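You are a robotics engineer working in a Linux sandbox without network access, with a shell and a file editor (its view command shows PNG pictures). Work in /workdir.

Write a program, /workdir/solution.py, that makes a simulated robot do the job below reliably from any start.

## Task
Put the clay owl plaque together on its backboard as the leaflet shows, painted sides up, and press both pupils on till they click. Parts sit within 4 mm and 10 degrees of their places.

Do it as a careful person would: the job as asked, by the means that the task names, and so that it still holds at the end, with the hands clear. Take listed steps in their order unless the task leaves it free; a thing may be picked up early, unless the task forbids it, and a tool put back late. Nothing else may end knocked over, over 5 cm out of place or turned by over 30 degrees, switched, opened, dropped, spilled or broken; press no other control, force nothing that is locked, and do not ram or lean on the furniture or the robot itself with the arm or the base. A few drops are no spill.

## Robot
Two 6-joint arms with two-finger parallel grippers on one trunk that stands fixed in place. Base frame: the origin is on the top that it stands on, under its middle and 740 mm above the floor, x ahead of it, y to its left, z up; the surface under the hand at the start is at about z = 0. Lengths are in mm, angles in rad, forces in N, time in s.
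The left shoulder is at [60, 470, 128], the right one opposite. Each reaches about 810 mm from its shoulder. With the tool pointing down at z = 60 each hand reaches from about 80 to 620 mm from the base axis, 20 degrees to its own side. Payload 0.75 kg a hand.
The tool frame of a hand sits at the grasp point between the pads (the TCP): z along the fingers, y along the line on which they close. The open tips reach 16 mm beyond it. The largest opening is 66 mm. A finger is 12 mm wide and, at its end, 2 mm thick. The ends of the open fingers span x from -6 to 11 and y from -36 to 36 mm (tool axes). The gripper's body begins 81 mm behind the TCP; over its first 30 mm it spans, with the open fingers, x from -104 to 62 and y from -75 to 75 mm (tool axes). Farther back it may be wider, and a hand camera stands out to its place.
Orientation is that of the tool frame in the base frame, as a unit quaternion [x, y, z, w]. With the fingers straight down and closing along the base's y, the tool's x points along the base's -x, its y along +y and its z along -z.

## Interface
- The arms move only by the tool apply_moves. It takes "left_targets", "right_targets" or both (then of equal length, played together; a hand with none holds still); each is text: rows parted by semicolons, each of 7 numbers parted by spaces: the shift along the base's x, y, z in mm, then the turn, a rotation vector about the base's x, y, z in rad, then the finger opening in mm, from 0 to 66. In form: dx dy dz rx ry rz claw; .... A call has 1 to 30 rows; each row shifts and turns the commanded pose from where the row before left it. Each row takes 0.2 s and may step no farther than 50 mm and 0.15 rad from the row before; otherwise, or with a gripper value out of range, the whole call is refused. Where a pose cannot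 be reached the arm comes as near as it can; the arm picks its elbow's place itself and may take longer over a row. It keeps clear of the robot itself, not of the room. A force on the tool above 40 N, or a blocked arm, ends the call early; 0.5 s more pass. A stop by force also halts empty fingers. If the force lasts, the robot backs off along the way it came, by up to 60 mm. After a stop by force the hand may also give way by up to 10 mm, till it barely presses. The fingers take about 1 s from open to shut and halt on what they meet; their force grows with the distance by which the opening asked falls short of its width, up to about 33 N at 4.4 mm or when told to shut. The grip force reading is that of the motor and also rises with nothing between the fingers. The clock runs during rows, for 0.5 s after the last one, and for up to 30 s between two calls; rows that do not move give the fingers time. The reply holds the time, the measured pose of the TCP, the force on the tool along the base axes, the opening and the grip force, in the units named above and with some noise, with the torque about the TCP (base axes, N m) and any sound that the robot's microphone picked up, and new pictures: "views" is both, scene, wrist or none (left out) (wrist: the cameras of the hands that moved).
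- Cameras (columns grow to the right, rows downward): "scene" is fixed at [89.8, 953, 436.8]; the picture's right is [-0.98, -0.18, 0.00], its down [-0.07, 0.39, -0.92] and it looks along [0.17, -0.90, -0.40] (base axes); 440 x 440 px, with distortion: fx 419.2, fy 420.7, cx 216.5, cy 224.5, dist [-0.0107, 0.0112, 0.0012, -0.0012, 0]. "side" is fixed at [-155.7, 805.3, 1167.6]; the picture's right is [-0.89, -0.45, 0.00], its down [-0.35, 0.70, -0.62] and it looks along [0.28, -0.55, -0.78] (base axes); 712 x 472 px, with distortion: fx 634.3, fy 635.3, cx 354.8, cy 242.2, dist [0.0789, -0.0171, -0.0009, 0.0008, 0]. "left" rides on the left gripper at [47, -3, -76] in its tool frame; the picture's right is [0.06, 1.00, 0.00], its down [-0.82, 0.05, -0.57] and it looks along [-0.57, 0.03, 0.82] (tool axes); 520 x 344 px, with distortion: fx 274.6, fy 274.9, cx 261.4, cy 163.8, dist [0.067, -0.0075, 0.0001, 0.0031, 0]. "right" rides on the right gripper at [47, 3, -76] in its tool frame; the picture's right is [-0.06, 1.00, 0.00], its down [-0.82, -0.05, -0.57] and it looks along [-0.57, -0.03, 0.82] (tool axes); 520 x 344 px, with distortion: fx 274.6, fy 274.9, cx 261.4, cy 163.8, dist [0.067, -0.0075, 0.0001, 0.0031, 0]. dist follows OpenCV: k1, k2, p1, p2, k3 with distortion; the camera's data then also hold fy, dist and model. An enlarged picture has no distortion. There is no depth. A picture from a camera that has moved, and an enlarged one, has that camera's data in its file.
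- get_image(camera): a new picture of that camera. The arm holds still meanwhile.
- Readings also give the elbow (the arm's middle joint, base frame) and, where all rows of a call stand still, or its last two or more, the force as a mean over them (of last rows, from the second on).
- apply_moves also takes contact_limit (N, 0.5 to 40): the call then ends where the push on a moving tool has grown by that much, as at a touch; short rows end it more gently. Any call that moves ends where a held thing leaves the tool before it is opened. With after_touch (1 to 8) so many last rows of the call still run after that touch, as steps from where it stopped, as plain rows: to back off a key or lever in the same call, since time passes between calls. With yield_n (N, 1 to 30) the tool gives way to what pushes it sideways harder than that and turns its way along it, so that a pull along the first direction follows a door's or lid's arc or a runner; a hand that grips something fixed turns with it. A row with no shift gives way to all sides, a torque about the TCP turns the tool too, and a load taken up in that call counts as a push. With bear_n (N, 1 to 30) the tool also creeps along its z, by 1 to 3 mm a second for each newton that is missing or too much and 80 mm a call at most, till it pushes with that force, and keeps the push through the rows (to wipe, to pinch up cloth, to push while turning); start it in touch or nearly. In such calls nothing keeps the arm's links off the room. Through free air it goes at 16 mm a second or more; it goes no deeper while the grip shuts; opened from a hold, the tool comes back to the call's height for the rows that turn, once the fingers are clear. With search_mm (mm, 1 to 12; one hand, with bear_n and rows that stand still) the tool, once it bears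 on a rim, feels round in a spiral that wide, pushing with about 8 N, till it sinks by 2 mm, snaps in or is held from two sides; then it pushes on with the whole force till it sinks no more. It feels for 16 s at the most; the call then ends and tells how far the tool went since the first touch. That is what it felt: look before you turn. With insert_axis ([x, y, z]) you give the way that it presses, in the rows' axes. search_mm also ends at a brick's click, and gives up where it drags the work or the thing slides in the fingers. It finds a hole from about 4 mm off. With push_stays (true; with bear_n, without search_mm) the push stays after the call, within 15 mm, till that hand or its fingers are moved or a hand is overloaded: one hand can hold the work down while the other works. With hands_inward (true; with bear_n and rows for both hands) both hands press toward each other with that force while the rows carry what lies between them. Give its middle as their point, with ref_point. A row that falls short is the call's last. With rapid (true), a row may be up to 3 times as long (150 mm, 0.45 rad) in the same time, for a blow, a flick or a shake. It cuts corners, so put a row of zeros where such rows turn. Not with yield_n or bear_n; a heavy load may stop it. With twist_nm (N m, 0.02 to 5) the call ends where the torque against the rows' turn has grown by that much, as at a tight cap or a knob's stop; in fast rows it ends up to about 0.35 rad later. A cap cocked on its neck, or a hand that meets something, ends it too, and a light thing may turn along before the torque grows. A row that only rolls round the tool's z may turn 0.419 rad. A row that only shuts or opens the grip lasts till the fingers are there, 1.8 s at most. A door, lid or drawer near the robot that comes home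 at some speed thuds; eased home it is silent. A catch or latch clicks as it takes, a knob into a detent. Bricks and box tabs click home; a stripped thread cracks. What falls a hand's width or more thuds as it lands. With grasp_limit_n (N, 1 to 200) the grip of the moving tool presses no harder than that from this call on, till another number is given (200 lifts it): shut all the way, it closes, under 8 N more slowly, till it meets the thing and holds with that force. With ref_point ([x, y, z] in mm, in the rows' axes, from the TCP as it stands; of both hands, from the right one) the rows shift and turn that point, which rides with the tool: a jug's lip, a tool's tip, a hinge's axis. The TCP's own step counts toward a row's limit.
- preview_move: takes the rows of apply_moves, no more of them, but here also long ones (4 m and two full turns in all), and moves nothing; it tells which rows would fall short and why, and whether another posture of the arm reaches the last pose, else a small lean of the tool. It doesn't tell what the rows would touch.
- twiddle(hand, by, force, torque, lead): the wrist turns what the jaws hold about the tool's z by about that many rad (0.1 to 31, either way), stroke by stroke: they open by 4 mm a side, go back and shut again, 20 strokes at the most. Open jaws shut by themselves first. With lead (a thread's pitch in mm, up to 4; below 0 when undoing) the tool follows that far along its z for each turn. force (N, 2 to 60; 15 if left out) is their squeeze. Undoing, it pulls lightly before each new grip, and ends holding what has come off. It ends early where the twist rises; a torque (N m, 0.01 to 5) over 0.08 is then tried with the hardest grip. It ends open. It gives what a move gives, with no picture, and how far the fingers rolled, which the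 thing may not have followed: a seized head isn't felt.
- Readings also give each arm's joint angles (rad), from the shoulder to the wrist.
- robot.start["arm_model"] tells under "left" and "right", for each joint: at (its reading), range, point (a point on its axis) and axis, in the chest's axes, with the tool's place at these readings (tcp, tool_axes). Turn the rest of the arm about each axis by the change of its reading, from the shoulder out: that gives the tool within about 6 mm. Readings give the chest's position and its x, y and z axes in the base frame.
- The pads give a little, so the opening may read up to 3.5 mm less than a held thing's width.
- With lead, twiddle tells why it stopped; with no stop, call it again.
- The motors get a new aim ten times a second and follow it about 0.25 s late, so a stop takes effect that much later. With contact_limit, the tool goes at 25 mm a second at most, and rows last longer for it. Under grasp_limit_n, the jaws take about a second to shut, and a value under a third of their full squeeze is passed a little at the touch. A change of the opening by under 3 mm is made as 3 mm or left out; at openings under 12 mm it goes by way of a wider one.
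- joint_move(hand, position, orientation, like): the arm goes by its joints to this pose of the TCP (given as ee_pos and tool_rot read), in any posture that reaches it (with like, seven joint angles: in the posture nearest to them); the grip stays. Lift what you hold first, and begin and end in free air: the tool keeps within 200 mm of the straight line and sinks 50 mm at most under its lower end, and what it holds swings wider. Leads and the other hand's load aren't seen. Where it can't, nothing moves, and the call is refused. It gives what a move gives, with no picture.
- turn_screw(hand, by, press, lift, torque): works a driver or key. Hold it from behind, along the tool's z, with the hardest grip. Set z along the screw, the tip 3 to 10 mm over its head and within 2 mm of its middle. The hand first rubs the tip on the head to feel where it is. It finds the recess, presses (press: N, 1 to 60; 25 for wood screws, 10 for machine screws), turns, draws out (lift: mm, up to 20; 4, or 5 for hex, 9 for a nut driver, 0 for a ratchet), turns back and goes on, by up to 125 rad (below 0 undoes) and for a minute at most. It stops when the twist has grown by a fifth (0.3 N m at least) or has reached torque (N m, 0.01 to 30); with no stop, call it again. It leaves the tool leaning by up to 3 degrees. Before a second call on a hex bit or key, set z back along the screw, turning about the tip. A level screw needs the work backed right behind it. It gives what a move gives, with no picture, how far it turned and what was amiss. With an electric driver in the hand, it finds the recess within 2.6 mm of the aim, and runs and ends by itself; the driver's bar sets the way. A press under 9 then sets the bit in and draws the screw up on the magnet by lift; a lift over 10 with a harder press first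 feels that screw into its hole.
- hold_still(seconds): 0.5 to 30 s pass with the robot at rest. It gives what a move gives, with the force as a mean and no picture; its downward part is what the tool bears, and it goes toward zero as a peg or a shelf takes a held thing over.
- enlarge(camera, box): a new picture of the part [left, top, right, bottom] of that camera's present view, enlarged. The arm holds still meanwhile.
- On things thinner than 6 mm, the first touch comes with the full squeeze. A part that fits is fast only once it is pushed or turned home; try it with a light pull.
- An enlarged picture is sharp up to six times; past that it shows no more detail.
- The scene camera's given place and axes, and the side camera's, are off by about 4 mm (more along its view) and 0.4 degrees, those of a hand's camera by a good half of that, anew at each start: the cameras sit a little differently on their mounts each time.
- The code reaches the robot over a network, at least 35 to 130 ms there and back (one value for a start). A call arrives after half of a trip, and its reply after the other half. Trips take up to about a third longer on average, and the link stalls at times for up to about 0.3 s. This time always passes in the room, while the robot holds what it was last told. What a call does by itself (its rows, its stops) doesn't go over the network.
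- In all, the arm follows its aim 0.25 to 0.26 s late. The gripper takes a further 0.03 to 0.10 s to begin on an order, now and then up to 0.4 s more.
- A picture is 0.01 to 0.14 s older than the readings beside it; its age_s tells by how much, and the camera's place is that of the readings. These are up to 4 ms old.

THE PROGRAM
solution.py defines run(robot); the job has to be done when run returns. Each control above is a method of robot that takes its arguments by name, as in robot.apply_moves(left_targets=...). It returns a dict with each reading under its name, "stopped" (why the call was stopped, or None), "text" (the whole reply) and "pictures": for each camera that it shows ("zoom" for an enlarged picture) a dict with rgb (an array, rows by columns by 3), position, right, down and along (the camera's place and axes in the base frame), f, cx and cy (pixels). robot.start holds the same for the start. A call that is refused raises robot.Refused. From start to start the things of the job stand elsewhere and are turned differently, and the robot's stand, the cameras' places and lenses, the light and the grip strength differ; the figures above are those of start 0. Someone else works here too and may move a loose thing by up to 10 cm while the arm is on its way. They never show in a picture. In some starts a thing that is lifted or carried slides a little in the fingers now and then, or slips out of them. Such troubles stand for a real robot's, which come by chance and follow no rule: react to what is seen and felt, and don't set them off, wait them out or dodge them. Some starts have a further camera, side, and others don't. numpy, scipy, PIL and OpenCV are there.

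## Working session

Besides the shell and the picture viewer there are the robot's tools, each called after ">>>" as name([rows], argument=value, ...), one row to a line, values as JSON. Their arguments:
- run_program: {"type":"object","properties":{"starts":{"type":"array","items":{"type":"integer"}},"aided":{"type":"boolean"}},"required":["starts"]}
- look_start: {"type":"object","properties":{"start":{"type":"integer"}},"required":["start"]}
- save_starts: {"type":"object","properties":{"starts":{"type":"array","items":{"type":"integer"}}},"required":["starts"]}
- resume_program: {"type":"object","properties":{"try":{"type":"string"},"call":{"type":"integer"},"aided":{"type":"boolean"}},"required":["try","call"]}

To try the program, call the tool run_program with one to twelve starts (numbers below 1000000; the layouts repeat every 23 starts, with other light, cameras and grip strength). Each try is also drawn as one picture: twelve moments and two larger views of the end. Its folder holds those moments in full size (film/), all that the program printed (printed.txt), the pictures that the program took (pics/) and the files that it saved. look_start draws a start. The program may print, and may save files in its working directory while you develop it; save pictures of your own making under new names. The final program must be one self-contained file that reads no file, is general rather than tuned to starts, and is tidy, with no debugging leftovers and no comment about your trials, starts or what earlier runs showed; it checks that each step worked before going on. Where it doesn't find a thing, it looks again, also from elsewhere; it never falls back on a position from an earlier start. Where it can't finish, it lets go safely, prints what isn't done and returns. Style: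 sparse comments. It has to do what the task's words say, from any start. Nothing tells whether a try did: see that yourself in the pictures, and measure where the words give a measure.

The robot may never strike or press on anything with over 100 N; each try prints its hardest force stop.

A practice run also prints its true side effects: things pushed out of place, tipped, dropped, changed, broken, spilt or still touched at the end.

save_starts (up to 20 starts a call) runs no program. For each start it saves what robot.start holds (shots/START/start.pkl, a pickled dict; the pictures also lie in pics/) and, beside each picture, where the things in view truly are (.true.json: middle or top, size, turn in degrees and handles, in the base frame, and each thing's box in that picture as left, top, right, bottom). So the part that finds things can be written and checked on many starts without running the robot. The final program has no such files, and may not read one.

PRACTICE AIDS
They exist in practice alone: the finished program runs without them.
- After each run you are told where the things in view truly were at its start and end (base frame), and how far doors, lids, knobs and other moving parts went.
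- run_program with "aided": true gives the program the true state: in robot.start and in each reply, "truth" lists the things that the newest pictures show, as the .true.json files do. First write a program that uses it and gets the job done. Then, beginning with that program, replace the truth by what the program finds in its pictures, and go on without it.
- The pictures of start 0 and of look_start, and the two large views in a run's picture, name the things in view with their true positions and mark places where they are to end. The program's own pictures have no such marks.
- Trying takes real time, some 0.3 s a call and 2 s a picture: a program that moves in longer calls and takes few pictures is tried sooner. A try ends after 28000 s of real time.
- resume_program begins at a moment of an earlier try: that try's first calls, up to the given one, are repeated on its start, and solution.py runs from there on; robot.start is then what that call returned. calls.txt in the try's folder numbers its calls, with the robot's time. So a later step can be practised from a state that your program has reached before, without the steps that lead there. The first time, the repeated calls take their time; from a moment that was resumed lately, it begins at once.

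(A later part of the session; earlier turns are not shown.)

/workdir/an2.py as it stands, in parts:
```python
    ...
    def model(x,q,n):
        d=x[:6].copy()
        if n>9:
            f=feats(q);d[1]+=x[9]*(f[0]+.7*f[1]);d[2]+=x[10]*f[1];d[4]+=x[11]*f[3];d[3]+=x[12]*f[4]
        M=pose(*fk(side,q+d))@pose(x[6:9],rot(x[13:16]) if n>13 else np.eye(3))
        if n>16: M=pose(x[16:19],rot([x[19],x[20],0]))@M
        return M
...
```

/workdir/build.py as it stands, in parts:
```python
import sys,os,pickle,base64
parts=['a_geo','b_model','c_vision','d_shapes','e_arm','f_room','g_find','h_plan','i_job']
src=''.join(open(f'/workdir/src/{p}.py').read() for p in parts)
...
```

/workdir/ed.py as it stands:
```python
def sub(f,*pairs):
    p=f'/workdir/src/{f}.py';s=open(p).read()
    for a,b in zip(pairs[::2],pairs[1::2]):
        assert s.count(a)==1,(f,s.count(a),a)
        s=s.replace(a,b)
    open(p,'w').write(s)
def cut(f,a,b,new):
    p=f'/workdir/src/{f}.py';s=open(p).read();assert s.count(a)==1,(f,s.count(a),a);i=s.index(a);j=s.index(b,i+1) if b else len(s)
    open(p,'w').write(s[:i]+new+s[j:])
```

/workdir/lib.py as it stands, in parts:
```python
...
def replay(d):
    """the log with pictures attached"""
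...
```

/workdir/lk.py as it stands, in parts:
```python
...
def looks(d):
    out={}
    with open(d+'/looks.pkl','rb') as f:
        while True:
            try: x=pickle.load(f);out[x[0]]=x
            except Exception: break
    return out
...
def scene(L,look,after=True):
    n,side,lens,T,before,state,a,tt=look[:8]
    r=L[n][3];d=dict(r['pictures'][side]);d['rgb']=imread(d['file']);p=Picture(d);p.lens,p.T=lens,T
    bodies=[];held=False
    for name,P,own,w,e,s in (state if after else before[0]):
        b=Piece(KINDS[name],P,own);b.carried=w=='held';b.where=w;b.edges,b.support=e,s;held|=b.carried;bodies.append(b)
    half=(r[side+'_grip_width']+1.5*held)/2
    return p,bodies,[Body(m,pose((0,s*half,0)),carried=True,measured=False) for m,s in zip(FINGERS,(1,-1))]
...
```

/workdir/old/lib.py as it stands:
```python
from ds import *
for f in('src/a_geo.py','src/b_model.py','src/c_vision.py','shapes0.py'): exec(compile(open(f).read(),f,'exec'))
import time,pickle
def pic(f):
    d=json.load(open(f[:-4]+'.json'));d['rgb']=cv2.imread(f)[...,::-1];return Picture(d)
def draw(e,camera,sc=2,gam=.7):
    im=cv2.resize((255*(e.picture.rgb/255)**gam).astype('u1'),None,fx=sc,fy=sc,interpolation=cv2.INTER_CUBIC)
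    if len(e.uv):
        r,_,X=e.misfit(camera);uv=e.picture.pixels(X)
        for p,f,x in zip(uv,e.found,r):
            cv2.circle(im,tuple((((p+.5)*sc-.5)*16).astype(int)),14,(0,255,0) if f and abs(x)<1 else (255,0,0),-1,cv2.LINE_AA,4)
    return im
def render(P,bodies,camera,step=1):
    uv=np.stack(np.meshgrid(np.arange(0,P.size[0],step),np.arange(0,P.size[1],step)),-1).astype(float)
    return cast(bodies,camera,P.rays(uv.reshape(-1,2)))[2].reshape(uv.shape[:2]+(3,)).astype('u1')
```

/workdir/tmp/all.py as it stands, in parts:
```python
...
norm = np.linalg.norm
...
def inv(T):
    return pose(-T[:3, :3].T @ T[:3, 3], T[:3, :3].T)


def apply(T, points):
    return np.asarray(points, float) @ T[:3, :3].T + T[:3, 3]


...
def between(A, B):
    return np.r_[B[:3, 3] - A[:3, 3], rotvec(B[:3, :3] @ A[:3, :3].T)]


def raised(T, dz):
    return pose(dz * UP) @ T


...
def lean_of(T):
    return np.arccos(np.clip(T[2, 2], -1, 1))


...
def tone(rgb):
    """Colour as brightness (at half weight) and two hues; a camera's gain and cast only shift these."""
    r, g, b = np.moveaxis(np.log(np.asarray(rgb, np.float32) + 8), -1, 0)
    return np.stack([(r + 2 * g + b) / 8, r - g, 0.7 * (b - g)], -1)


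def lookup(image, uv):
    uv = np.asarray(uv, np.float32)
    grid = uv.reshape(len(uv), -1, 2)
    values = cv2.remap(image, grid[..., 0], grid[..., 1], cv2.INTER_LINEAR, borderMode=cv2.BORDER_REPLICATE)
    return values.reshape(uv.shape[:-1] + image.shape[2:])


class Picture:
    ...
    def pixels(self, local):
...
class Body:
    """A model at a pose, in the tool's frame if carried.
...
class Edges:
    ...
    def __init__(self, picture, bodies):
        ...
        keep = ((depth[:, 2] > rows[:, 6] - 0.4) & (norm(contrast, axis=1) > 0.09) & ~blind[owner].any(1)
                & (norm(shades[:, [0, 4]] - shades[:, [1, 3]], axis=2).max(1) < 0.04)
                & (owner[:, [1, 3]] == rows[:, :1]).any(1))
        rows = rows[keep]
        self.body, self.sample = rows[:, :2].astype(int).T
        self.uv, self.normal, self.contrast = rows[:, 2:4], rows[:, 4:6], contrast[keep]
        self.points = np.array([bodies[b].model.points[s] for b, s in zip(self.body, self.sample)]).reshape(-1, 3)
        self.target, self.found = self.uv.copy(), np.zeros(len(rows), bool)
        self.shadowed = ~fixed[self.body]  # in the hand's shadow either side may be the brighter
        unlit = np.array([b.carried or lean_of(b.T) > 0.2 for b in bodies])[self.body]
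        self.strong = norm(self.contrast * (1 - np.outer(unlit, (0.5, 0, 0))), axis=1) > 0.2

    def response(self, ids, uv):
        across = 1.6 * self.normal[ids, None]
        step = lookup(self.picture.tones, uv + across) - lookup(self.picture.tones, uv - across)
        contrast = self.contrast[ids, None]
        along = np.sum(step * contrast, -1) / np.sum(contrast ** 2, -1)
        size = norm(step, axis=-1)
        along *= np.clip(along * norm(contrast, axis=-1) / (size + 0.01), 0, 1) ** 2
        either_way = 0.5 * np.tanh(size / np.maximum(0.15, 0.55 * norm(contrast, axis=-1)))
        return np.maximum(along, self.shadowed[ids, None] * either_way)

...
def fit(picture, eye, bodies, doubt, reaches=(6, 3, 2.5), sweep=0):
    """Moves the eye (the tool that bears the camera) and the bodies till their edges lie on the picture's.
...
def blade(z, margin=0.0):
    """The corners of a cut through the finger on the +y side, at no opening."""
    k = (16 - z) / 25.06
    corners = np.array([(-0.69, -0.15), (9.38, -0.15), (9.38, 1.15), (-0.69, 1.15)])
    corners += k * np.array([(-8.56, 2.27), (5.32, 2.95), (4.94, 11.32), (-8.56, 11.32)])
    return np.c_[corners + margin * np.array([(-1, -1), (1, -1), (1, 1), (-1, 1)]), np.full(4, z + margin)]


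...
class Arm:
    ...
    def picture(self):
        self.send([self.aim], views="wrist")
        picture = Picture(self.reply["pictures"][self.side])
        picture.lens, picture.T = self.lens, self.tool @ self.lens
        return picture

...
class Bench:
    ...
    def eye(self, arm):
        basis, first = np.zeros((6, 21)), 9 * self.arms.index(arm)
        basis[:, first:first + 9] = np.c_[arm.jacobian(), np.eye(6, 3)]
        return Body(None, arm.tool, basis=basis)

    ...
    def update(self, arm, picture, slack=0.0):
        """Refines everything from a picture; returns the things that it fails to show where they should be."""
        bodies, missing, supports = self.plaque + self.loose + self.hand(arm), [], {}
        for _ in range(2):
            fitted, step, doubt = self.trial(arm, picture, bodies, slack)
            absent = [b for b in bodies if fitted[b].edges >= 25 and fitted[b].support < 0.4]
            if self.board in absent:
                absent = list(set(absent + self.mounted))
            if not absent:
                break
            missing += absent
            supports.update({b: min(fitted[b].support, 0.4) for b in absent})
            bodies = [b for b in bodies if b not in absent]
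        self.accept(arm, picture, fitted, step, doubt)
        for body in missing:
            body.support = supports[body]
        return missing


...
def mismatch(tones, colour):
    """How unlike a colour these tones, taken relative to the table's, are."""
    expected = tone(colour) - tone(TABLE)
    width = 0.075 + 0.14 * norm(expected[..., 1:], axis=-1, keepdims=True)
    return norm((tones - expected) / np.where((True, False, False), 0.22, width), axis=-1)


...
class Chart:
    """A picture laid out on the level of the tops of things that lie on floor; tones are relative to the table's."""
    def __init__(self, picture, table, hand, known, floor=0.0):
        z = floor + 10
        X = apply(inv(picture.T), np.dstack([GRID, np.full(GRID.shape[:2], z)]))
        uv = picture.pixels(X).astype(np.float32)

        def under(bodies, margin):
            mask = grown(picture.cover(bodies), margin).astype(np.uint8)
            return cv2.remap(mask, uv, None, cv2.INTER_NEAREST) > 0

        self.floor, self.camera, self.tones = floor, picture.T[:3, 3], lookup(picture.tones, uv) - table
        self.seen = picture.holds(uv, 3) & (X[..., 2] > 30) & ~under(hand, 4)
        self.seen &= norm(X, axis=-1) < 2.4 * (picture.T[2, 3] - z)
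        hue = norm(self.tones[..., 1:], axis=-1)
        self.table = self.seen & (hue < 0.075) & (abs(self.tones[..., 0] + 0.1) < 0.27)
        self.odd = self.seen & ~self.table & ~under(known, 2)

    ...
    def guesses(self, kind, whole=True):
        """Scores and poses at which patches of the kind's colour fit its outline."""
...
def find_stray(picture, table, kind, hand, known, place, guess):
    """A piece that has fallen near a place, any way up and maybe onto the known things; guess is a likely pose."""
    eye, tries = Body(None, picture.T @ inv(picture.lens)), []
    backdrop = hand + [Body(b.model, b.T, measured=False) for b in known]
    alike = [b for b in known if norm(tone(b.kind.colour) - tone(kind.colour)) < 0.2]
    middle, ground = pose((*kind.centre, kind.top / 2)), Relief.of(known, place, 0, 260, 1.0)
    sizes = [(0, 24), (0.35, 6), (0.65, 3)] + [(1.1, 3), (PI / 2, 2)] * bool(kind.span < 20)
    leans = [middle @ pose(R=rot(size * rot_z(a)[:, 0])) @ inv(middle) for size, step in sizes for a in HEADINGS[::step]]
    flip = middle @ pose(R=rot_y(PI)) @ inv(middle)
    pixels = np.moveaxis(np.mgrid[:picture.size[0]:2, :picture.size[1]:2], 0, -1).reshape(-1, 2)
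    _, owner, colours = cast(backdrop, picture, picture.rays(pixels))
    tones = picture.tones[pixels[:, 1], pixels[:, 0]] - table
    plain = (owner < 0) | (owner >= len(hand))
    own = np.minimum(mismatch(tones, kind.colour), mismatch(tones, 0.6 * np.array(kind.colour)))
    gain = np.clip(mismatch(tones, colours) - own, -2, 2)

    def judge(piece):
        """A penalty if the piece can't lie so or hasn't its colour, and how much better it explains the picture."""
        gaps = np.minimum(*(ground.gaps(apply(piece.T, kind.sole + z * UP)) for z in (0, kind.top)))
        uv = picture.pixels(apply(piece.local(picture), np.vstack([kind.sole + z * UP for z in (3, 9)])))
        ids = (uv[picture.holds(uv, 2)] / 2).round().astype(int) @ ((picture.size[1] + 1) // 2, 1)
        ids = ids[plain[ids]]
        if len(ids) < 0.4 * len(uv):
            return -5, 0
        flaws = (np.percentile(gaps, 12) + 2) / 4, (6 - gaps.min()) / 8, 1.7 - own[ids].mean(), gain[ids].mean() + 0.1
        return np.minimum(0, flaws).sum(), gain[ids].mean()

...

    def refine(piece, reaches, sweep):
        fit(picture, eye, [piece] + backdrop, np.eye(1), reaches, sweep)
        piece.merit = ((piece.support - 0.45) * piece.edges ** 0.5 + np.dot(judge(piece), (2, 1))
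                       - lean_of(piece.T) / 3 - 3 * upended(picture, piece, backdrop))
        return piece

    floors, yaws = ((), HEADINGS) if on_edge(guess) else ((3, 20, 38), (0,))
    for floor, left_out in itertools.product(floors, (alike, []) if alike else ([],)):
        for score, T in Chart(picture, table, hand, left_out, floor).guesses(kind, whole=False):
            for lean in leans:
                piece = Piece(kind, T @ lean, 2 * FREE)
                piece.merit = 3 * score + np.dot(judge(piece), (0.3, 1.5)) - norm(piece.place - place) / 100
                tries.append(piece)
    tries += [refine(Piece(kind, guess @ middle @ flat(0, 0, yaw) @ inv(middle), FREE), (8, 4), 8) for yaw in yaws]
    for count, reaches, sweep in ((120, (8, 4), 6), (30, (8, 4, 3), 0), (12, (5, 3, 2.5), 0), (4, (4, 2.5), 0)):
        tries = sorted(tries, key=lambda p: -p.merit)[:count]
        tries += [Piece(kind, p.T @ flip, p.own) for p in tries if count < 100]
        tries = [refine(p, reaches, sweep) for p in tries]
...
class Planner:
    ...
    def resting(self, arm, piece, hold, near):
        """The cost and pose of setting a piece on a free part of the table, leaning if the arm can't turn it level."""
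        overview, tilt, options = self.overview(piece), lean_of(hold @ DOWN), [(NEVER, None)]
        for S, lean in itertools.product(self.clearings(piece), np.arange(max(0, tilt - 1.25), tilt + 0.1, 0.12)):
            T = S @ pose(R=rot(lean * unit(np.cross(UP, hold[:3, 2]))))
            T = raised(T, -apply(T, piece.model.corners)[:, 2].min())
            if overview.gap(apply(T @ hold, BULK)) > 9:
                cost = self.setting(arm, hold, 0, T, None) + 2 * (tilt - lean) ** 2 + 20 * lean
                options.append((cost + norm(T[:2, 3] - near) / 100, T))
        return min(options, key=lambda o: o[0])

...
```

```bash
cd /workdir && cat t13.py; cat > t18.py <<'E'
from lk import *
for d,ns in (('032_start33',(486,497)),('032_start48',(613,))):
    d='runs/'+d;K=looks(d);L=replay(d)
    for n in ns:
        p,bs,f=scene(L,K[n],False);pc=[b for b in bs if b.kind.name=='foot' and b.where=='loose'][0]
        _,after,_=scene(L,K[n],True)
        back=[Body(b.model,b.T,measured=False) for b in after if b.where!='loose']
        T0=pc.T
        for sweep in (0,10,24,40):
            pc.T=T0;fit(p,Body(None,p.T@inv(p.lens)),[pc]+back+f,np.eye(1),[r for r in (14,8) if r<sweep/2]+[5,3,2.5],sweep)
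            print(d,n,sweep,pc.edges,round(pc.support,2),between(T0,pc.T)*[1,1,1,57,57,57],pc.own)
E
python3 t18.py
```

```text
from lk import *
import re,lib
lib.say=lambda *a:print(*a[1:],end=' ');ims=[]
SETS={'old':(('021_start1',(65,303,305)),('021_start6',(261,)),('021_start7',(257,355,493,495,553)),('021_start8',(186,322,383))),
'new':(('024_start24',(656,671)),('024_start29',(285,288,290)),('024_start30',(798,826,828,830)),('024_start31',(511,522,524)))}
for d,ns in SETS[sys.argv[1]]:
    L=replay('runs/'+d);K=looks('runs/'+d);H={}
    for l in open(f'runs/{d}/say.txt'):
        m=re.match(r'(\d+)\s+hunt (.*) \[(.*)\]',l)
        if m: H[int(m[1])]=m[2],np.array(m[3].split(),float)
    for n in ns:
        name,place=H[max(k for k in H if k<n)];kind=KINDS[name]
        p,bs,f=scene(L,K[n]);bs=[b for b in bs if not(b.own is not None and np.allclose(b.own,FREE))]
        seat=bs[0].T@[s.T for st in leaflet_steps() for s in st if s.kind.name==name][-1]
        t=time.time();print(d,n,name,end=' ');seen=Body.seen;last=[];Body.seen=lambda s,*a:last.append(s) or seen(s,*a)
        s=find_stray(p,K[n][7],kind,f,bs,place,seat);Body.seen=seen;print(bool(s),round(time.time()-t))
        ims.append(crop(p,[last[-1]]+f+[Body(b.model,b.T,measured=False) for b in bs],last[-1],1.7 if kind.span>20 else 4,270,240))
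mont(ims,f'tmp/{sys.argv[2]}.png',6)
runs/032_start33 486 0 75 0.6 [-0.5 -0.1 -0.5 -1.1  3.7  1.2] [4.  4.  4.  0.1 0.1 0.1]
runs/032_start33 486 10 75 0.57 [-0.5 -0.1 -0.5 -1.1  3.7  1.2] [4.  4.  4.  0.1 0.1 0.1]
runs/032_start33 486 24 73 0.58 [-0.5 -0.1 -0.5 -1.2  3.6  1.2] [4.  4.  4.  0.1 0.1 0.1]
runs/032_start33 486 40 75 0.57 [-0.5 -0.1 -0.5 -1.1  3.7  1.2] [4.  4.  4.  0.1 0.1 0.1]
runs/032_start33 497 0 70 0.54 [ 0.  -0.2  1.1  0.9  2.8 -1.6] [4.  4.  4.  0.1 0.1 0.1]
runs/032_start33 497 10 69 0.55 [ 0.  -0.2  1.1  0.8  3.  -1.8] [4.  4.  4.  0.1 0.1 0.1]
runs/032_start33 497 24 69 0.59 [ 0.  -0.2  1.1  0.8  2.9 -1.5] [4.  4.  4.  0.1 0.1 0.1]
runs/032_start33 497 40 70 0.57 [-0.  -0.2  1.1  0.8  3.1 -1.8] [4.  4.  4.  0.1 0.1 0.1]
runs/032_start48 613 0 73 0.59 [-0.4  0.  -0.3  1.4  3.7 -1.1] [4.  4.  4.  0.1 0.1 0.1]
runs/032_start48 613 10 73 0.59 [-0.4  0.  -0.3  1.4  3.7 -1.1] [4.  4.  4.  0.1 0.1 0.1]
runs/032_start48 613 24 72 0.57 [-0.4  0.1 -0.4  1.8  3.8 -1. ] [4.  4.  4.  0.1 0.1 0.1]
runs/032_start48 613 40 72 0.56 [-0.4  0.  -0.3  1.5  3.7 -1.1] [4.  4.  4.  0.1 0.1 0.1]
```

```bash
cd /workdir && python3 - <<'E'
s=open('t13.py').read()
s=s.replace("('024_start31',(511,522,524)))}","('024_start31',(511,522,524))),\n'n32':(('032_start33',(410,412,415,422,425,427)),('032_start48',(538,609)),('032_start34',(680,682,684,708,710)),('032_start32',(492,495,503)))}")
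s=s.replace("lib.say=lambda *a:print(*a[1:],end=' ')","lib.say=lambda *a:print(*a[1:-1],re.sub('np.float64','',str(a[-1])),end=' ')")
open('t13.py','w').write(s)
E
(python3 t13.py old b > tmp/old0.txt 2>&1; python3 t13.py n32 c > tmp/n320.txt 2>&1) & python3 t13.py new a > tmp/new0.txt 2>&1; wait; cat tmp/old0.txt tmp/new0.txt tmp/n320.txt | cut -c1-170
```

```text
021_start1 65 long left wing [296.  20.] 14 1 [ 0. -0.  1.] 186 0.99 [0. 2.] [((9.4), 0.42), ((4.4), 0.37)] True 8
021_start1 303 medium right wing [ 350. -121.] 9 26 [-0.  -0.4  0.9] 127 1.0 [0. 2.] [((8.0), 0.7), ((2.8), 0.67)] True 9
021_start1 305 medium right wing [ 350. -121.] 9 26 [-0.  -0.4  0.9] 130 1.0 [0. 2.] [((8.1), 0.73), ((3.1), 0.74)] True 8
021_start6 261 medium right wing [371. -67.] 14 0 [-0. -0.  1.] 140 0.99 [0. 2.] [((8.4), 0.62), ((2.4), 0.61)] True 10
021_start7 257 medium left wing [233.   9.] 24 0 [0. 0. 1.] 150 0.97 [0.  1.6] [((7.9), 0.69), ((3.4), 0.7)] True 9
021_start7 355 medium breast piece [250. -57.] 24 0 [0. 0. 1.] 170 0.98 [0.  1.1] [((8.0), 0.81), ((4.2), 0.81)] True 10
021_start7 493 foot [ 207. -136.] 24 8 [-0.1  0.1  1. ] 52 0.87 [0. 2.] [((4.9), 0.81), ((0.9), 0.82)] True 6
021_start7 495 foot [ 206. -136.] 23 5 [ 0.1 -0.1  1. ] 52 0.96 [0.  1.9] [((5.6), 0.84), ((2.0), 0.85)] True 6
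021_start7 553 face [ 339. -115.] 33 37 [ 0.6 -0.2  0.8] 161 0.99 [0.  1.9] [((8.6), 0.67), ((7.8), 0.57)] True 9
021_start8 186 long breast piece [273.  -9.] 24 0 [-0. -0.  1.] 226 0.99 [0.  1.9] [((10.0), 0.71), ((6.0), 0.71)] True 11
021_start8 322 medium left wing [317.  51.] 9 26 [0.  0.4 0.9] 127 1.0 [0. 2.] [((8.0), 0.5), ((2.9), 0.55)] True 9
021_start8 383 medium right wing [ 333. -175.] 1 3 [0. 0. 1.] 117 0.99 [0. 2.] [((7.8), 0.63), ((2.4), 0.64)] True 9
024_start24 656 eye ring [484.  -8.] 7 47 [ 0.7 -0.   0.7] 26 1.0 [0. 2.] [((4.5), 0.65), ((3.8), 0.67)] True 4
024_start24 671 eye ring [483.  -4.] 7 45 [0.7 0.  0.7] 38 1.0 [0. 2.] [((5.1), 0.6), ((4.4), 0.6)] True 4
024_start29 285 medium left wing [347.  -7.] 43 147 [-0.  -0.5 -0.8] 132 0.98 [0.  1.4] [((6.7), 0.85), ((2.2), 0.78)] True 10
024_start29 288 medium left wing [348.  -7.] 43 147 [-0.  -0.5 -0.8] 143 0.99 [0.  1.4] [((7.1), 0.88), ((1.2), 0.83)] True 9
024_start29 290 medium left wing [348.  -6.] 44 147 [-0.  -0.5 -0.8] 143 0.9 [0.  1.3] [((5.8), 0.9), ((0.0), 0.83)] True 9
024_start30 798 beak [ 378. -135.] 23 89 [-0.3 -0.9  0. ] 47 1.0 [0. 2.] [((5.3), 0.01), ((5.2), 0.01)] True 4
024_start30 826 beak [ 378. -135.] 24 92 [-0.3 -0.9 -0. ] 56 1.0 [0. 2.] [((5.6), 0.0), ((5.5), 0.0)] True 5
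024_start30 828 beak [ 378. -138.] 24 88 [0.3 0.9 0. ] 59 1.0 [0. 2.] [((5.7), -0.0), ((5.6), 0.0)] True 4
024_start30 830 beak [ 379. -135.] 23 89 [-0.3 -0.9  0. ] 52 1.0 [0. 2.] [((5.5), 0.16), ((5.4), 0.0)] True 5
024_start31 511 foot [140. -91.] 10 91 [ 0.6  0.8 -0. ] 24 0.96 [0. 2.] [((4.0), 0.36), ((4.0), 0.37)] True 5
024_start31 522 foot [138. -89.] 19 93 [-0.6 -0.8 -0.1] 13 1.0 [0. 2.] [((3.4), 0.79), ((1.9), 0.79)] False 5
024_start31 524 foot [138. -90.] 12 93 [ 0.6  0.8 -0.1] 18 1.0 [0. 2.] [((3.8), 0.62), ((4.2), 0.62)] False 5
032_start33 410 foot [285. -14.] 29 33 [-0.5  0.   0.8] 48 0.77 [-0.   1.9] [((3.9), 0.75), ((-0.3), 0.75)] False 6
032_start33 412 foot [286. -15.] 31 39 [-0.6  0.   0.8] 54 0.61 [0. 2.] [((2.9), 0.75), ((0.0), 0.76)] False 6
032_start33 415 foot [287. -13.] 44 60 [0.9 0.  0.5] 46 0.7 [-0.1  2. ] [((3.2), 0.34), ((2.2), 0.36)] False 6
032_start33 422 foot [286. -15.] 32 37 [-0.6  0.   0.8] 51 0.73 [0.  1.9] [((3.7), 0.82), ((-0.1), 0.82)] False 6
032_start33 425 foot [285. -13.] 36 53 [-0.1 -0.8  0.6] 41 0.68 [0.  1.9] [((3.1), 0.0), ((2.1), -0.02)] False 6
032_start33 427 foot [284. -13.] 34 84 [-0.5 -0.8  0.1] 36 0.5 [0.  1.5] [((1.3), 0.07), ((0.9), 0.06)] False 7
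032_start48 538 foot [285. -63.] 33 40 [-0.6  0.   0.8] 56 0.66 [0. 2.] [((3.3), 0.72), ((-0.7), 0.74)] False 6
032_start48 609 foot [285. -63.] 31 32 [-0.5  0.   0.8] 52 0.87 [0. 2.] [((4.8), 0.69), ((0.6), 0.69)] True 6
032_start34 680 beak [ 406. -103.] 38 91 [-1.  -0.2 -0. ] 38 0.53 [-0.8 -0.8] [((-2.5), 0.35), ((-3.7), 0.34)] False 5
032_start34 682 beak [413.   3.] 26 95 [-1.   0.2 -0.1] 15 1.0 [-1.5 -0.6] [((-2.0), 0.59), ((-2.9), 0.56)] False 4
032_start34 684 beak [221. -77.] 43 78 [ 0.1 -1.   0.2] 21 0.9 [-0.8 -0.7] [((-0.6), 0.61), ((-2.0), 0.32)] False 5
032_start34 708 beak [216. -51.] 39 12 [ 0.2 -0.1  1. ] 31 0.68 [-0.9 -0.7] [((-1.4), 0.76), ((-3.9), 0.25)] False 5
032_start34 710 beak [ 324. -107.] 49 86 [-1.  -0.2  0.1] 14 0.57 [0.  0.3] [((0.2), 0.15), ((0.1), 0.12)] False 6
032_start32 492 foot [234.  56.] 36 4 [ 0.  -0.1  1. ] 47 0.77 [0.  0.7] [((2.8), 0.84), ((-1.8), 0.84)] False 7
032_start32 495 foot [233.  56.] 35 2 [-0. -0.  1.] 48 0.88 [0.  0.8] [((3.8), 0.82), ((-0.3), 0.82)] True 7
032_start32 503 foot [233.  55.] 38 14 [-0.   0.2  1. ] 43 0.72 [0.  0.9] [((2.6), 0.81), ((-2.0), 0.82)] False 7
```

```bash
cd /workdir && cp -r src old/src_032 && cat > tmp/e1.py <<'E'
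from ed import *
sub('c_vision','''        self.shadowed = ~fixed[self.body]  # in the hand's shadow either side may be the brighter
        unlit = np.array([b.carried or lean_of(b.T) > 0.2 for b in bodies])[self.body]
        self.strong = norm(self.contrast * (1 - np.outer(unlit, (0.5, 0, 0))), axis=1) > 0.2
''','''        # Of the edges of a thing that is held or leans, either side may be the brighter.
        self.unlit = np.array([b.carried or lean_of(b.T) > 0.2 for b in bodies])[self.body]
        self.strong = norm(self.contrast * (1 - np.outer(self.unlit, (0.5, 0, 0))), axis=1) > 0.2
''','self.shadowed[ids','self.unlit[ids')
sub('g_find','''        uv = picture.pixels(X).astype(np.float32)

''','''        uv = self.uv = picture.pixels(X).astype(np.float32)

''','''    alike = [b for b in known if norm(tone(b.kind.colour) - tone(kind.colour)) < 0.2]
''','','''    for floor, left_out in itertools.product(floors, (alike, []) if alike else ([],)):
        for score, T in Chart(picture, table, hand, left_out, floor).guesses(kind, whole=False):
''','''    for floor, least in itertools.product(floors, (-3, 0.25)):
        chart = Chart(picture, table, hand, [], floor)
        chart.odd &= lookup(gain.reshape(-1, rows).T.astype(np.float32), chart.uv / 2) > least
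        for score, T in chart.guesses(kind, whole=False):
''','''    gain = np.clip(mismatch(tones, colours) - own, -2, 2)
''','''    gain, rows = np.clip(mismatch(tones, colours) - own, -2, 2), (picture.size[1] + 1) // 2
''','@ ((picture.size[1] + 1) // 2, 1)','@ (rows, 1)')
sub('f_room','''            absent = [b for b in bodies if fitted[b].edges >= 25 and fitted[b].support < 0.4]
            if self.board in absent:
                absent = list(set(absent + self.mounted))
''','''            absent = [b for b in bodies if fitted[b].edges >= 25 and fitted[b].support < 0.4]
            absent = [b for b in bodies if b in absent or b in self.mounted and self.board in absent]
''')
sub('h_plan','''            T = raised(T, -apply(T, piece.model.corners)[:, 2].min())
''','''            T = raised(T, -apply(T, np.vstack([piece.model.corners, apply(hold, blade(16))]))[:, 2].min())
''')
E
PYTHONPATH=. python3 tmp/e1.py; python3 t18.py | awk 'NR%2==0' | cut -c1-90
(python3 t13.py old b > tmp/old1.txt 2>&1; python3 t13.py n32 c > tmp/n321.txt 2>&1) & python3 t13.py new a > tmp/new1.txt 2>&1; wait; cat tmp/old1.txt tmp/new1.txt tmp/n321.txt | cut -c1-170
```

```text
runs/032_start33 486 10 75 0.85 [-0.5 -0.1 -0.6 -1.   3.9  1.3] [4.  4.  4.  0.1 0.1 0.1]
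runs/032_start33 486 40 73 0.86 [-0.5 -0.1 -0.5 -1.   3.9  1.2] [4.  4.  4.  0.1 0.1 0.1]
runs/032_start33 497 10 71 0.82 [-0.1 -0.2  1.   0.7  3.8 -2.1] [4.  4.  4.  0.1 0.1 0.1]
runs/032_start33 497 40 73 0.84 [-0.  -0.2  1.   0.8  3.7 -2. ] [4.  4.  4.  0.1 0.1 0.1]
runs/032_start48 613 10 72 0.85 [-0.5  0.  -0.3  1.5  3.8 -1.1] [4.  4.  4.  0.1 0.1 0.1]
runs/032_start48 613 40 74 0.85 [-0.5  0.1 -0.3  2.   4.  -0.9] [4.  4.  4.  0.1 0.1 0.1]
021_start1 65 long left wing [296.  20.] 14 1 [ 0. -0.  1.] 186 0.99 [0. 2.] [((9.4), 0.42), ((4.6), 0.37)] True 8
021_start1 303 medium right wing [ 350. -121.] 9 26 [-0.  -0.4  0.9] 127 1.0 [0. 2.] [((8.0), 0.7), ((2.9), 0.67)] True 8
021_start1 305 medium right wing [ 350. -121.] 9 26 [-0.  -0.4  0.9] 130 1.0 [0. 2.] [((8.1), 0.73), ((3.1), 0.74)] True 8
021_start6 261 medium right wing [371. -67.] 14 0 [-0. -0.  1.] 140 0.99 [0. 2.] [((8.4), 0.62), ((2.5), 0.61)] True 9
021_start7 257 medium left wing [233.   9.] 24 0 [0. 0. 1.] 150 0.97 [0.  1.6] [((7.9), 0.69), ((3.3), 0.7)] True 9
021_start7 355 medium breast piece [250. -57.] 24 0 [0. 0. 1.] 170 0.98 [0.  1.1] [((8.0), 0.81), ((4.3), 0.81)] True 10
021_start7 493 foot [ 207. -136.] 25 9 [-0.2  0.   1. ] 60 0.98 [0. 2.] [((6.1), 0.81), ((1.2), 0.82)] True 6
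021_start7 495 foot [ 207. -135.] 24 12 [-0.  -0.2  1. ] 62 0.94 [0.  1.9] [((5.7), 0.84), ((2.0), 0.85)] True 6
021_start7 553 face [ 339. -115.] 33 37 [ 0.6 -0.2  0.8] 161 1.0 [0.  1.9] [((8.7), 0.67), ((7.9), 0.57)] True 9
021_start8 186 long breast piece [273.  -9.] 24 0 [-0. -0.  1.] 226 0.99 [0.  1.9] [((10.0), 0.71), ((6.1), 0.71)] True 11
021_start8 322 medium left wing [317.  51.] 9 26 [0.  0.4 0.9] 128 1.0 [0. 2.] [((8.1), 0.5), ((3.4), 0.56)] True 8
021_start8 383 medium right wing [ 333. -175.] 1 3 [0. 0. 1.] 117 0.99 [0. 2.] [((7.8), 0.63), ((2.3), 0.63)] True 8
024_start24 656 eye ring [483.  -8.] 8 48 [0.7 0.  0.7] 28 1.0 [0. 2.] [((4.6), 0.72), ((3.8), 0.68)] True 5
024_start24 671 eye ring [483.  -4.] 7 45 [ 0.7 -0.   0.7] 44 1.0 [0. 2.] [((5.4), 0.61), ((4.7), 0.62)] True 4
024_start29 285 medium left wing [347.  -7.] 43 148 [-0.  -0.5 -0.8] 133 0.99 [0.  1.4] [((6.8), 0.85), ((2.5), 0.78)] True 9
024_start29 288 medium left wing [348.  -7.] 43 147 [-0.  -0.5 -0.8] 143 1.0 [0.  1.4] [((7.2), 0.88), ((1.4), 0.83)] True 9
024_start29 290 medium left wing [348.  -6.] 44 147 [-0.  -0.5 -0.8] 145 0.94 [0.  1.3] [((6.4), 0.9), ((0.8), 0.83)] True 9
024_start30 798 beak [ 378. -135.] 23 89 [-0.3 -0.9  0. ] 47 1.0 [0. 2.] [((5.3), 0.01), ((5.2), 0.01)] True 5
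024_start30 826 beak [ 378. -135.] 25 92 [-0.3 -0.9 -0. ] 55 1.0 [0. 2.] [((5.5), 0.0), ((5.6), 0.0)] True 6
024_start30 828 beak [ 378. -138.] 24 88 [0.3 0.9 0. ] 59 1.0 [0. 2.] [((5.7), -0.0), ((5.6), 0.0)] True 5
024_start30 830 beak [ 379. -135.] 23 89 [-0.3 -0.9  0. ] 52 1.0 [0. 2.] [((5.5), 0.16), ((5.4), 0.0)] True 5
024_start31 511 foot [140. -91.] 10 91 [ 0.6  0.8 -0. ] 23 0.96 [0. 2.] [((3.9), 0.37), ((4.2), 0.34)] True 5
024_start31 522 foot [137. -88.] 20 87 [0.6 0.8 0.1] 21 0.9 [0. 2.] [((3.6), 0.83), ((2.1), 0.81)] True 5
024_start31 524 foot [140. -92.] 19 91 [-0.6 -0.8 -0. ] 32 0.91 [0. 2.] [((4.0), 0.54), ((3.8), 0.52)] True 5
032_start33 410 foot [286. -14.] 31 36 [-0.6 -0.   0.8] 53 0.79 [0. 2.] [((4.2), 0.75), ((0.8), 0.76)] False 6
032_start33 412 foot [282. -14.] 39 118 [ 0.9  0.  -0.5] 52 0.96 [0. 2.] [((5.0), -0.09), ((5.0), -0.1)] True 6
032_start33 415 foot [286. -15.] 31 36 [-0.6  0.   0.8] 56 0.86 [0.  1.9] [((4.8), 0.74), ((1.0), 0.76)] True 6
032_start33 422 foot [285. -15.] 30 36 [-0.6  0.   0.8] 56 0.86 [0.  1.9] [((4.8), 0.83), ((1.2), 0.83)] True 6
032_start33 425 foot [285. -15.] 31 30 [-0.5  0.   0.9] 52 0.77 [0.  1.9] [((4.0), 0.77), ((0.9), 0.78)] False 6
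032_start33 427 foot [285. -15.] 32 26 [-0.4  0.1  0.9] 63 0.98 [0.  1.4] [((5.5), 0.83), ((1.9), 0.84)] True 7
032_start48 538 foot [285. -63.] 29 34 [-0.6  0.1  0.8] 50 0.86 [0. 2.] [((4.7), 0.85), ((0.4), 0.83)] True 6
032_start48 609 foot [285. -63.] 31 32 [-0.5  0.   0.8] 53 0.91 [0. 2.] [((5.1), 0.69), ((0.7), 0.69)] True 6
032_start34 680 beak [ 338. -102.] 48 14 [-0.2  0.1  1. ] 23 0.87 [0.  0.9] [((2.8), 0.09), ((-3.0), -0.09)] True 6
032_start34 682 beak [ 338. -101.] 43 2 [0. 0. 1.] 34 0.91 [0.  0.9] [((3.6), 0.73), ((-1.8), 0.31)] True 6
032_start34 684 beak [ 340. -103.] 54 9 [-0.2 -0.   1. ] 40 0.93 [-0.3  0.8] [((3.1), 0.74), ((-2.2), 0.01)] True 6
032_start34 708 beak [ 338. -101.] 51 90 [-0.1 -1.  -0. ] 39 0.95 [0.  0.9] [((3.5), 0.47), ((3.0), 0.49)] True 6
032_start34 710 beak [ 340. -103.] 51 12 [-0.1  0.2  1. ] 47 0.96 [0.  1.1] [((4.5), 0.87), ((-0.9), 0.1)] True 6
032_start32 492 foot [233.  55.] 33 6 [-0.1  0.1  1. ] 35 0.83 [0.  0.7] [((2.9), 0.86), ((-0.4), 0.85)] True 7
032_start32 495 foot [233.  56.] 34 1 [-0. -0.  1.] 49 0.88 [0.  0.8] [((3.8), 0.82), ((0.5), 0.82)] True 7
032_start32 503 foot [232.  57.] 41 16 [-0.  -0.3  1. ] 59 0.78 [0.  0.9] [((3.3), 0.77), ((-0.3), 0.79)] False 7
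```

```bash
cd /workdir && cat src/a_geo.py src/b_model.py src/d_shapes.py
```

```text
import collections
import copy
import functools
import itertools

import cv2
import numpy as np
from scipy.ndimage import gaussian_filter1d
from scipy.spatial import ConvexHull
from scipy.spatial.transform import Rotation

PI = np.pi
DEG = PI / 180
UP = np.array([0.0, 0.0, 1.0])
norm = np.linalg.norm


# ---------------------------------------------------------------- poses

def rot(vector):
    return cv2.Rodrigues(np.asarray(vector, float))[0]


def rotvec(R):
    return Rotation.from_matrix(R[:3, :3]).as_rotvec()


def rot_z(a):
    c, s = np.cos(a), np.sin(a)
    return np.array([[c, -s, 0], [s, c, 0], [0, 0, 1.0]])


def rot_y(a):
    c, s = np.cos(a), np.sin(a)
    return np.array([[c, 0, s], [0, 1.0, 0], [-s, 0, c]])


def pose(p=(0, 0, 0), R=np.eye(3)):
    T = np.eye(4)
    T[:3, :3], T[:3, 3] = R, p
    return T


def flat(x, y, yaw=0.0, z=0.0):
    return pose((x, y, z), rot_z(yaw))


def inv(T):
    return pose(-T[:3, :3].T @ T[:3, 3], T[:3, :3].T)


def apply(T, points):
    return np.asarray(points, float) @ T[:3, :3].T + T[:3, 3]


def nudged(T, step):
    """T shifted by step[:3] and turned about its own origin by step[3:], in the outer axes."""
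    return pose(T[:3, 3] + step[:3], rot(step[3:]) @ T[:3, :3])


def between(A, B):
    return np.r_[B[:3, 3] - A[:3, 3], rotvec(B[:3, :3] @ A[:3, :3].T)]


def raised(T, dz):
    return pose(dz * UP) @ T


def yaw_of(T):
    return np.arctan2(T[1, 0] - T[0, 1], T[0, 0] + T[1, 1])


def lean_of(T):
    return np.arccos(np.clip(T[2, 2], -1, 1))


def on_edge(T):
    return abs(T[2, 2]) < 0.5


def wrap(a):
    return (a + PI) % (2 * PI) - PI


def unit(v):
    return v / np.maximum(norm(v, axis=-1, keepdims=True), 1e-9)


def spread(shift, height, lean, yaw):
    """Standard deviations of a pose, from mm and degrees."""
    return np.array([shift, shift, height, lean * DEG, lean * DEG, yaw * DEG])


# ---------------------------------------------------------------- models

class Model:
    """A rigid thing made of convex parts: (corners, colour, brightness of the side faces)."""

    def __init__(self, parts, step=1.0, cut=-np.inf):
        self.parts, samples, first = [], [], 0
        for corners, colour, shade in parts:
            hull = ConvexHull(corners)
            middle = (corners.min(0) + corners.max(0)) / 2
            planes = np.unique(hull.equations.round(6), axis=0)
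            self.parts.append((planes, middle, norm(corners - middle, axis=1).max(), np.array(colour, float), shade))
            normals = hull.equations[:, :3]
            for f, k in zip(*np.nonzero(hull.neighbors > np.arange(len(normals))[:, None])):
                g = hull.neighbors[f, k]
                a, b = np.delete(hull.simplices[f], k)
                if normals[f] @ normals[g] < 0.99999 and corners[[a, b], 2].max() > cut:
                    n = max(1, round(norm(corners[a] - corners[b]) / step))
                    samples += [(first + a, first + b, (i + 0.5) / n, *normals[f], *normals[g]) for i in range(n)]
            first += len(corners)
        samples = np.array(samples)
        self.corners = np.vstack([p[0] for p in parts])
        self.ends, self.along = samples[:, :2].astype(int), samples[:, 2:3]
        a, b = self.corners[self.ends.T]
        self.points, self.tangents = a + self.along * (b - a), unit(b - a)
        self.faces = samples[:, 3:6], samples[:, 6:9]
        self.sharp = np.sum(self.faces[0] * self.faces[1], 1) < 0.5
        self.middle = (self.corners.min(0) + self.corners.max(0)) / 2
        self.radius = norm(self.corners - self.middle, axis=1).max()
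        self.convex = [p[0] for p in parts]


def rim(x, y, r, z, n=None):
    n = n or (1 if r == 0 else 8 if r < 1.2 else 16 if r < 4.3 else 32)
    a = np.arange(n) * 2 * PI / n
    return np.c_[x + r * np.cos(a), y + r * np.sin(a), np.full(n, float(z))]


def slab(circles, colour, top=10.0, bottom=0.0, shade=0.5, n=None):
    """The upright prism round some circles (x, y, radius)."""
    return np.vstack([rim(*c, z, n) for c in circles for z in (bottom, top)]), colour, shade


def both_sides(circles):
    return [(s * x, y, r) for x, y, r in circles for s in ((1, -1) if x else (1,))]


def mirrored(parts):
    return [(corners * (-1, 1, 1), colour, shade) for corners, colour, shade in parts]



# ---------------------------------------------------------------- the plaque and the fingers

TABLE, WOOD, BLACK = (92, 108, 90), (140, 122, 97), (35, 35, 35)


def peg(x, y, foot, top, r=3.0):
    rims = ((r, foot + 0.02), (r, top - 2.2), (0.53 * r, top))
    return np.vstack([rim(x, y, radius, z, 16) for radius, z in rims]), WOOD, 0.62


def holes(points, colour, r=3.58):
    return [slab([(x, y, r)], np.array(colour) / 4 + 4, 10.02, -0.02, 1.0, 16) for x, y in points]


def oval(x, y, yaw, length, width, colour, top=10.0):
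    outline = apply(flat(x, y, yaw), rim(0, 0, 1, 0, 20) * (length, width, 0))
    return np.vstack([outline, outline + top * UP]), colour, 0.5


class Kind:
    """A shape with its origin between its holes.

    A grip is (x, y, line of closing, width[, extra cost]). A mark, which only one face has, is (x, y, z) and a step
    (dx, dy) from there to the plain clay beside it.
    """

    def __init__(self, name, parts, sockets=(), grips=(), marks=(), round_=False):
        self.name, self.model, self.grips, self.marks, self.round = name, Model(parts), grips, marks, round_
        self.sockets = np.array([(x, y, 0.0) for x, y in sockets])
        self.colour, self.top = parts[0][1], parts[0][0][:, 2].max()
        self.outlines = [c[:, :2] for c, colour, _ in parts if np.array_equal(colour, self.colour)]
        self.centre = (np.vstack(self.outlines).min(0) + np.vstack(self.outlines).max(0)) / 2
        self.span = norm(np.vstack(self.outlines) - self.centre, axis=1).max()
        self.area = self.stencil(0.0, 1.0).sum()
        inside = self.stencil(0.0, 2.5)
        spots = (np.argwhere(inside > 0.99)[:, ::-1] - len(inside) // 2) * 2.5 + self.centre
        self.sole = np.array([(*p, 0) for p in spots if all(norm(p - socket) > 4.5 for socket in sockets)])

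    def stencil(self, yaw, cell):
        half = int((self.span + 8) / cell) + 1
        mask = np.zeros((8 * half + 4, 8 * half + 4), np.uint8)
        for outline in self.outlines:
            points = (outline - self.centre) @ rot_z(yaw)[:2, :2].T * 4 / cell + 4 * half + 1.5
            cv2.fillConvexPoly(mask, cv2.convexHull(points.round().astype(np.int32)), 1)
        return cv2.resize(mask.astype(np.float32), None, fx=0.25, fy=0.25, interpolation=cv2.INTER_AREA)


PAIR, EYES = [(0, 9.5), (0, -9.5)], [(24, 0), (-24, 0)]


def wing(size, side, length, colour, grip):
    tips = [(13.13, 6.85 - length), (-0.06, 12.59 - length), (-13.25, 19.84 - length)]
    y = tips[2][1]
    outline = np.vstack([rim(0, 1.42, 20.1, 0)[8:17, :2], rim(17.81, 19.35, 2.17, 0)[:5, :2], [(19.98, y), (-20.1, y)]])
    parts = [slab([(*p, 0) for p in outline], colour)]
    parts += [slab([(*tip, 6.85), (tip[0], y + 2, 6.85)], colour) for tip in tips] + holes(PAIR, colour)
    grips = [(0, at, 0, 40, abs(at - grip) / 5) for at in (grip, 2, grip - 15) if at > y + 3]
    marks = [(x if side == "left" else -x, y, 10, 3, 0) for x, y in tips]
    return Kind(f"{size} {side} wing", parts if side == "left" else mirrored(parts), PAIR, grips, marks)


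def breast(size, length, colour, grip):
    y = 12.63 - length
    parts = [slab(both_sides([(25.83, 19.32, 2.21), (28.04, y, 0)]), colour)]
    tips = [(18.42, y), (-18.42, y), (0, y - 3)]
    parts += [slab([(*tip, 9.62)], colour) for tip in tips]
    grips = [(0, at, 0, 56, abs(at - grip) / 3) for at in (grip, grip + 14, grip - 14) if at > y + 3]
    grips += [(0, (21.5 - length) / 2, PI / 2, 21.5 + length, 3)] if length < 35 else []
    return Kind(f"{size} breast piece", parts + holes(PAIR, colour), PAIR, grips, [(*tip, 10, 3, 0) for tip in tips])


def head(colour=(88, 56, 44)):
    ear = [slab([(64.8, 39.28, 2.62), (37.85, 27.96, 0), (60.5, -11.8, 0)], colour)]
    parts = [slab(both_sides([(39.28, -7.35, 22.9), (49.85, 27.96, 0)]), colour)] + ear + mirrored(ear)
    grips = [(x, -1.1, PI / 2, 58.2) for x in (-24, -16, 16, 24)]
    return Kind("head", parts + holes(EYES, colour), EYES, grips, [(59.6 * s, 28.8, 10, 2.9 * s, -1.4) for s in (1, -1)])


def face(colour=(185, 172, 150)):
    parts = [slab([(*eye, 25.03)], colour, n=48) for eye in EYES]
    parts += [slab(both_sides([(0, -30.06, 2.24), (11.85, -16.04, 0), (0, 9.57, 2.24)]), colour)]
    parts += holes(EYES, colour) + [peg(0, y, 10, 19, 2.53) for y in (-12, -22)]
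    return Kind("face", parts, EYES, [(x, 0, a * DEG, 50) for x, _ in EYES for a in (75, 90, 105)])


def branch(colour=(100, 78, 62), leaf=(62, 115, 55)):
    spine = [(-77.8, 1.9, 13.07), (-39.7, -1.07, 13.07), (30.7, 0, 13.07), (78, 2.95, 13.05)]
    sockets = [(58, 0), (-58, 0)]
    parts = [slab(spine[i:i + 2], colour) for i in range(3)]
    parts += [oval(-71.5, 17.75, 2.13, 13.1, 6.5, leaf, 9.8), oval(73.9, 20.06, 0.94, 13.1, 6.5, leaf, 9.8)]
    parts += holes(sockets, colour, 3.45) + [peg(x, 3.8, 10, 19, 2.53) for x in (-23.5, -11.5, 11.5, 23.5)]
    grips = [(x, x / 66 - 0.47, PI / 2 + 0.015, 26.1, abs(x) / 3) for x in (0, -22, 22)]
    return Kind("branch", parts, sockets, grips, [(-43.3, 4.5, 10, 0, 3), (43.1, -5.5, 10, 0, 3)])


def foot(colour=(165, 112, 35)):
    sockets, toes = [(6, 0), (-6, 0)], (-8.2, 0, 8.2)
    parts = [slab(both_sides([(8.4, 2.4, 4.14), (12.54, -4.95, 0)]), colour)]
    parts += [oval(x, -7.03, PI / 2, 9.05, 4.48, colour) for x in toes] + holes(sockets, colour, 2.97)
    grips = [(0, -2.5, 0, 25.2), (0, -4.77, PI / 2, 22.6, 6)]
    return Kind("foot", parts, sockets, grips, [(x, -11, 10, 2.2, 0) for x in toes])


def beak(colour=(170, 88, 35)):
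    corners = both_sides([(0, 12.45, 1.69), (6.31, 2.15, 1.69), (4.5, -7.85, 1.69), (0, -14.65, 1.69)])
    sockets = [(0, 5), (0, -5)]
    parts = [slab(corners, colour, 13, n=16)] + holes(sockets, colour, 2.97)
    grips = [(0, 1.2, 0, 16), (0, -1.1, PI / 2, 30.5, 15)]
    return Kind("beak", parts, sockets, grips, [(*hole, 0, 4.5, 0) for hole in sockets])


def ring(colour=(185, 155, 40)):
    parts = [slab([(0, 0, 14.92)], colour)] + holes([(0, 0)], colour)
    return Kind("eye ring", parts, [(0, 0)], [(0, 0, 0, 29.8)], round_=True)


def pupil(colour=(30, 30, 29)):
    dome = np.vstack([rim(0, 0, r, z, 32) for r, z in ((8.5, 0), (8.5, 8), (7.8, 9.45), (5.3, 11.3), (2.5, 12.5))])
    return Kind("pupil", [(dome, colour, 1.0)], [(0, 0)], [(0, 0, 0, 17)], round_=True)


BODY_Y, EYE_Y, BRANCH_Y = 23.74, 79.29, -102.74
DECK, BODY_PEGS, EYE_PEGS, BRANCH_PEGS = 14.0, 44.0, 52.0, 24.4


def backboard(colour=(120, 142, 152)):
    parts = [slab(both_sides([(70.87, y, 25.63) for y in (105.87, -105.87)]), colour, DECK, -30, n=16)]
    parts += [peg(x, BODY_Y + y, DECK, BODY_PEGS) for x in (-52, 0, 52) for _, y in PAIR]
    parts += [peg(x, EYE_Y, DECK, EYE_PEGS) for x, _ in EYES]
    parts += [peg(x, BRANCH_Y, DECK, BRANCH_PEGS) for x in (58, -58)]
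    return Kind("backboard", parts)


class Seat:
    """Where a piece belongs on the board, how high the pegs for it stand, and which other piece bears them."""

    def __init__(self, kind, x, y, layer, tips, host=None):
        self.kind, self.T, self.tips, self.host = kind, flat(x, y, 0, DECK + 10 * layer), tips, host
        self.piece, self.snaps, self.clicks_before, self.presses = None, kind.name == "pupil", np.inf, 0


def leaflet_steps():
    def layer(n, size, wing_size, breast_size):
        return [Seat(wing(size, "left", *wing_size), -52, BODY_Y, n, BODY_PEGS),
                Seat(wing(size, "right", *wing_size), 52, BODY_Y, n, BODY_PEGS),
                Seat(breast(size, *breast_size), 0, BODY_Y, n, BODY_PEGS)]

    feet, rings, pupils = foot(), ring(), pupil()
    perch, mask = Seat(branch(), 0, BRANCH_Y, 0, BRANCH_PEGS), Seat(face(), 0, EYE_Y, 1, EYE_PEGS)
    return [layer(0, "long", (88.25, (88, 58, 46), -22), (107.07, (180, 145, 88), -28)),
            [perch, Seat(head(), 0, EYE_Y, 0, EYE_PEGS)],
            layer(1, "medium", (58.23, (130, 74, 48), -12), (69.15, (195, 172, 125), -15)),
            [Seat(feet, x, BRANCH_Y + 3.8, 1, DECK + 19, perch) for x in (-17.5, 17.5)] + [mask],
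            layer(2, "short", (30.3, (175, 110, 50), -4.5), (31.06, (195, 186, 168), -3)),
            [Seat(beak(), 0, EYE_Y - 17, 2, DECK + 29, mask)]
            + [Seat(rings, x, EYE_Y, 2, EYE_PEGS) for x, _ in EYES],
            [Seat(pupils, x, EYE_Y, 3, EYE_PEGS) for x, _ in EYES]]


TIP = np.array([4.35, 0, 16.0])
PADS = pose(TIP - 4 * UP)


def blade(z, margin=0.0):
    """The corners of a cut through the finger on the +y side, at no opening."""
    k = (16 - z) / 25.06
    corners = np.array([(-0.69, -0.15), (9.38, -0.15), (9.38, 1.15), (-0.69, 1.15)])
    corners += k * np.array([(-8.56, 2.27), (5.32, 2.95), (4.94, 11.32), (-8.56, 11.32)])
    return np.c_[corners + margin * np.array([(-1, -1), (1, -1), (1, 1), (-1, 1)]), np.full(4, z + margin)]


def finger_models():
    knuckle = [(25 + x, y, z - 51) for x, z, _ in rim(0, 0, 7, 0, 12) for y in (6, 26)]
    knuckle += [(x, y, -70) for x in (-10, 20) for y in (5, 28)]
    root = [(x, y, -72) for x in (-26, 10) for y in (5, 26)]
    parts = [(np.vstack([blade(16, 0.4), blade(-40, 0.4), root]), BLACK, 1.0), (np.array(knuckle), BLACK, 1.0)]
    return [Model([(c * (1, side, 1), *look) for c, *look in parts], 50) for side in (1, -1)]


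def fingertips(opening):
    corners = np.vstack([blade(16), blade(-9)]) + (0, opening / 2, 0)
    return Model([(corners * (1, side, 1), BLACK, 1.0) for side in (1, -1)], 0.5, cut=-9)


BULK = np.array([(x, y, z) for x in np.linspace(-104, 62, 7) for y in np.linspace(-75, 75, 5) for z in (-81, -111)
                 if x > -60 or abs(y) < 40] + list(itertools.product((-140, -110, 55), (-35, 0, 35), (-110, -145, -185))))


@functools.cache
def finger_points(opening):
    cuts = [blade(z) for z in (*range(16, 3, -1), *range(2, -30, -3), -36, -45)]
    side = np.array([a + t * (b - a) for c in cuts for a, b in (c[:2], c[2:]) for t in np.linspace(0, 1, 7)])
    side[:, 1] += opening / 2
    return np.vstack([side, side * (1, -1, 1)])


def hand_points(opening):
    """Points on the fingers and on the gripper's bulk, in the tool's frame."""
    return np.vstack([finger_points(opening), BULK])
```

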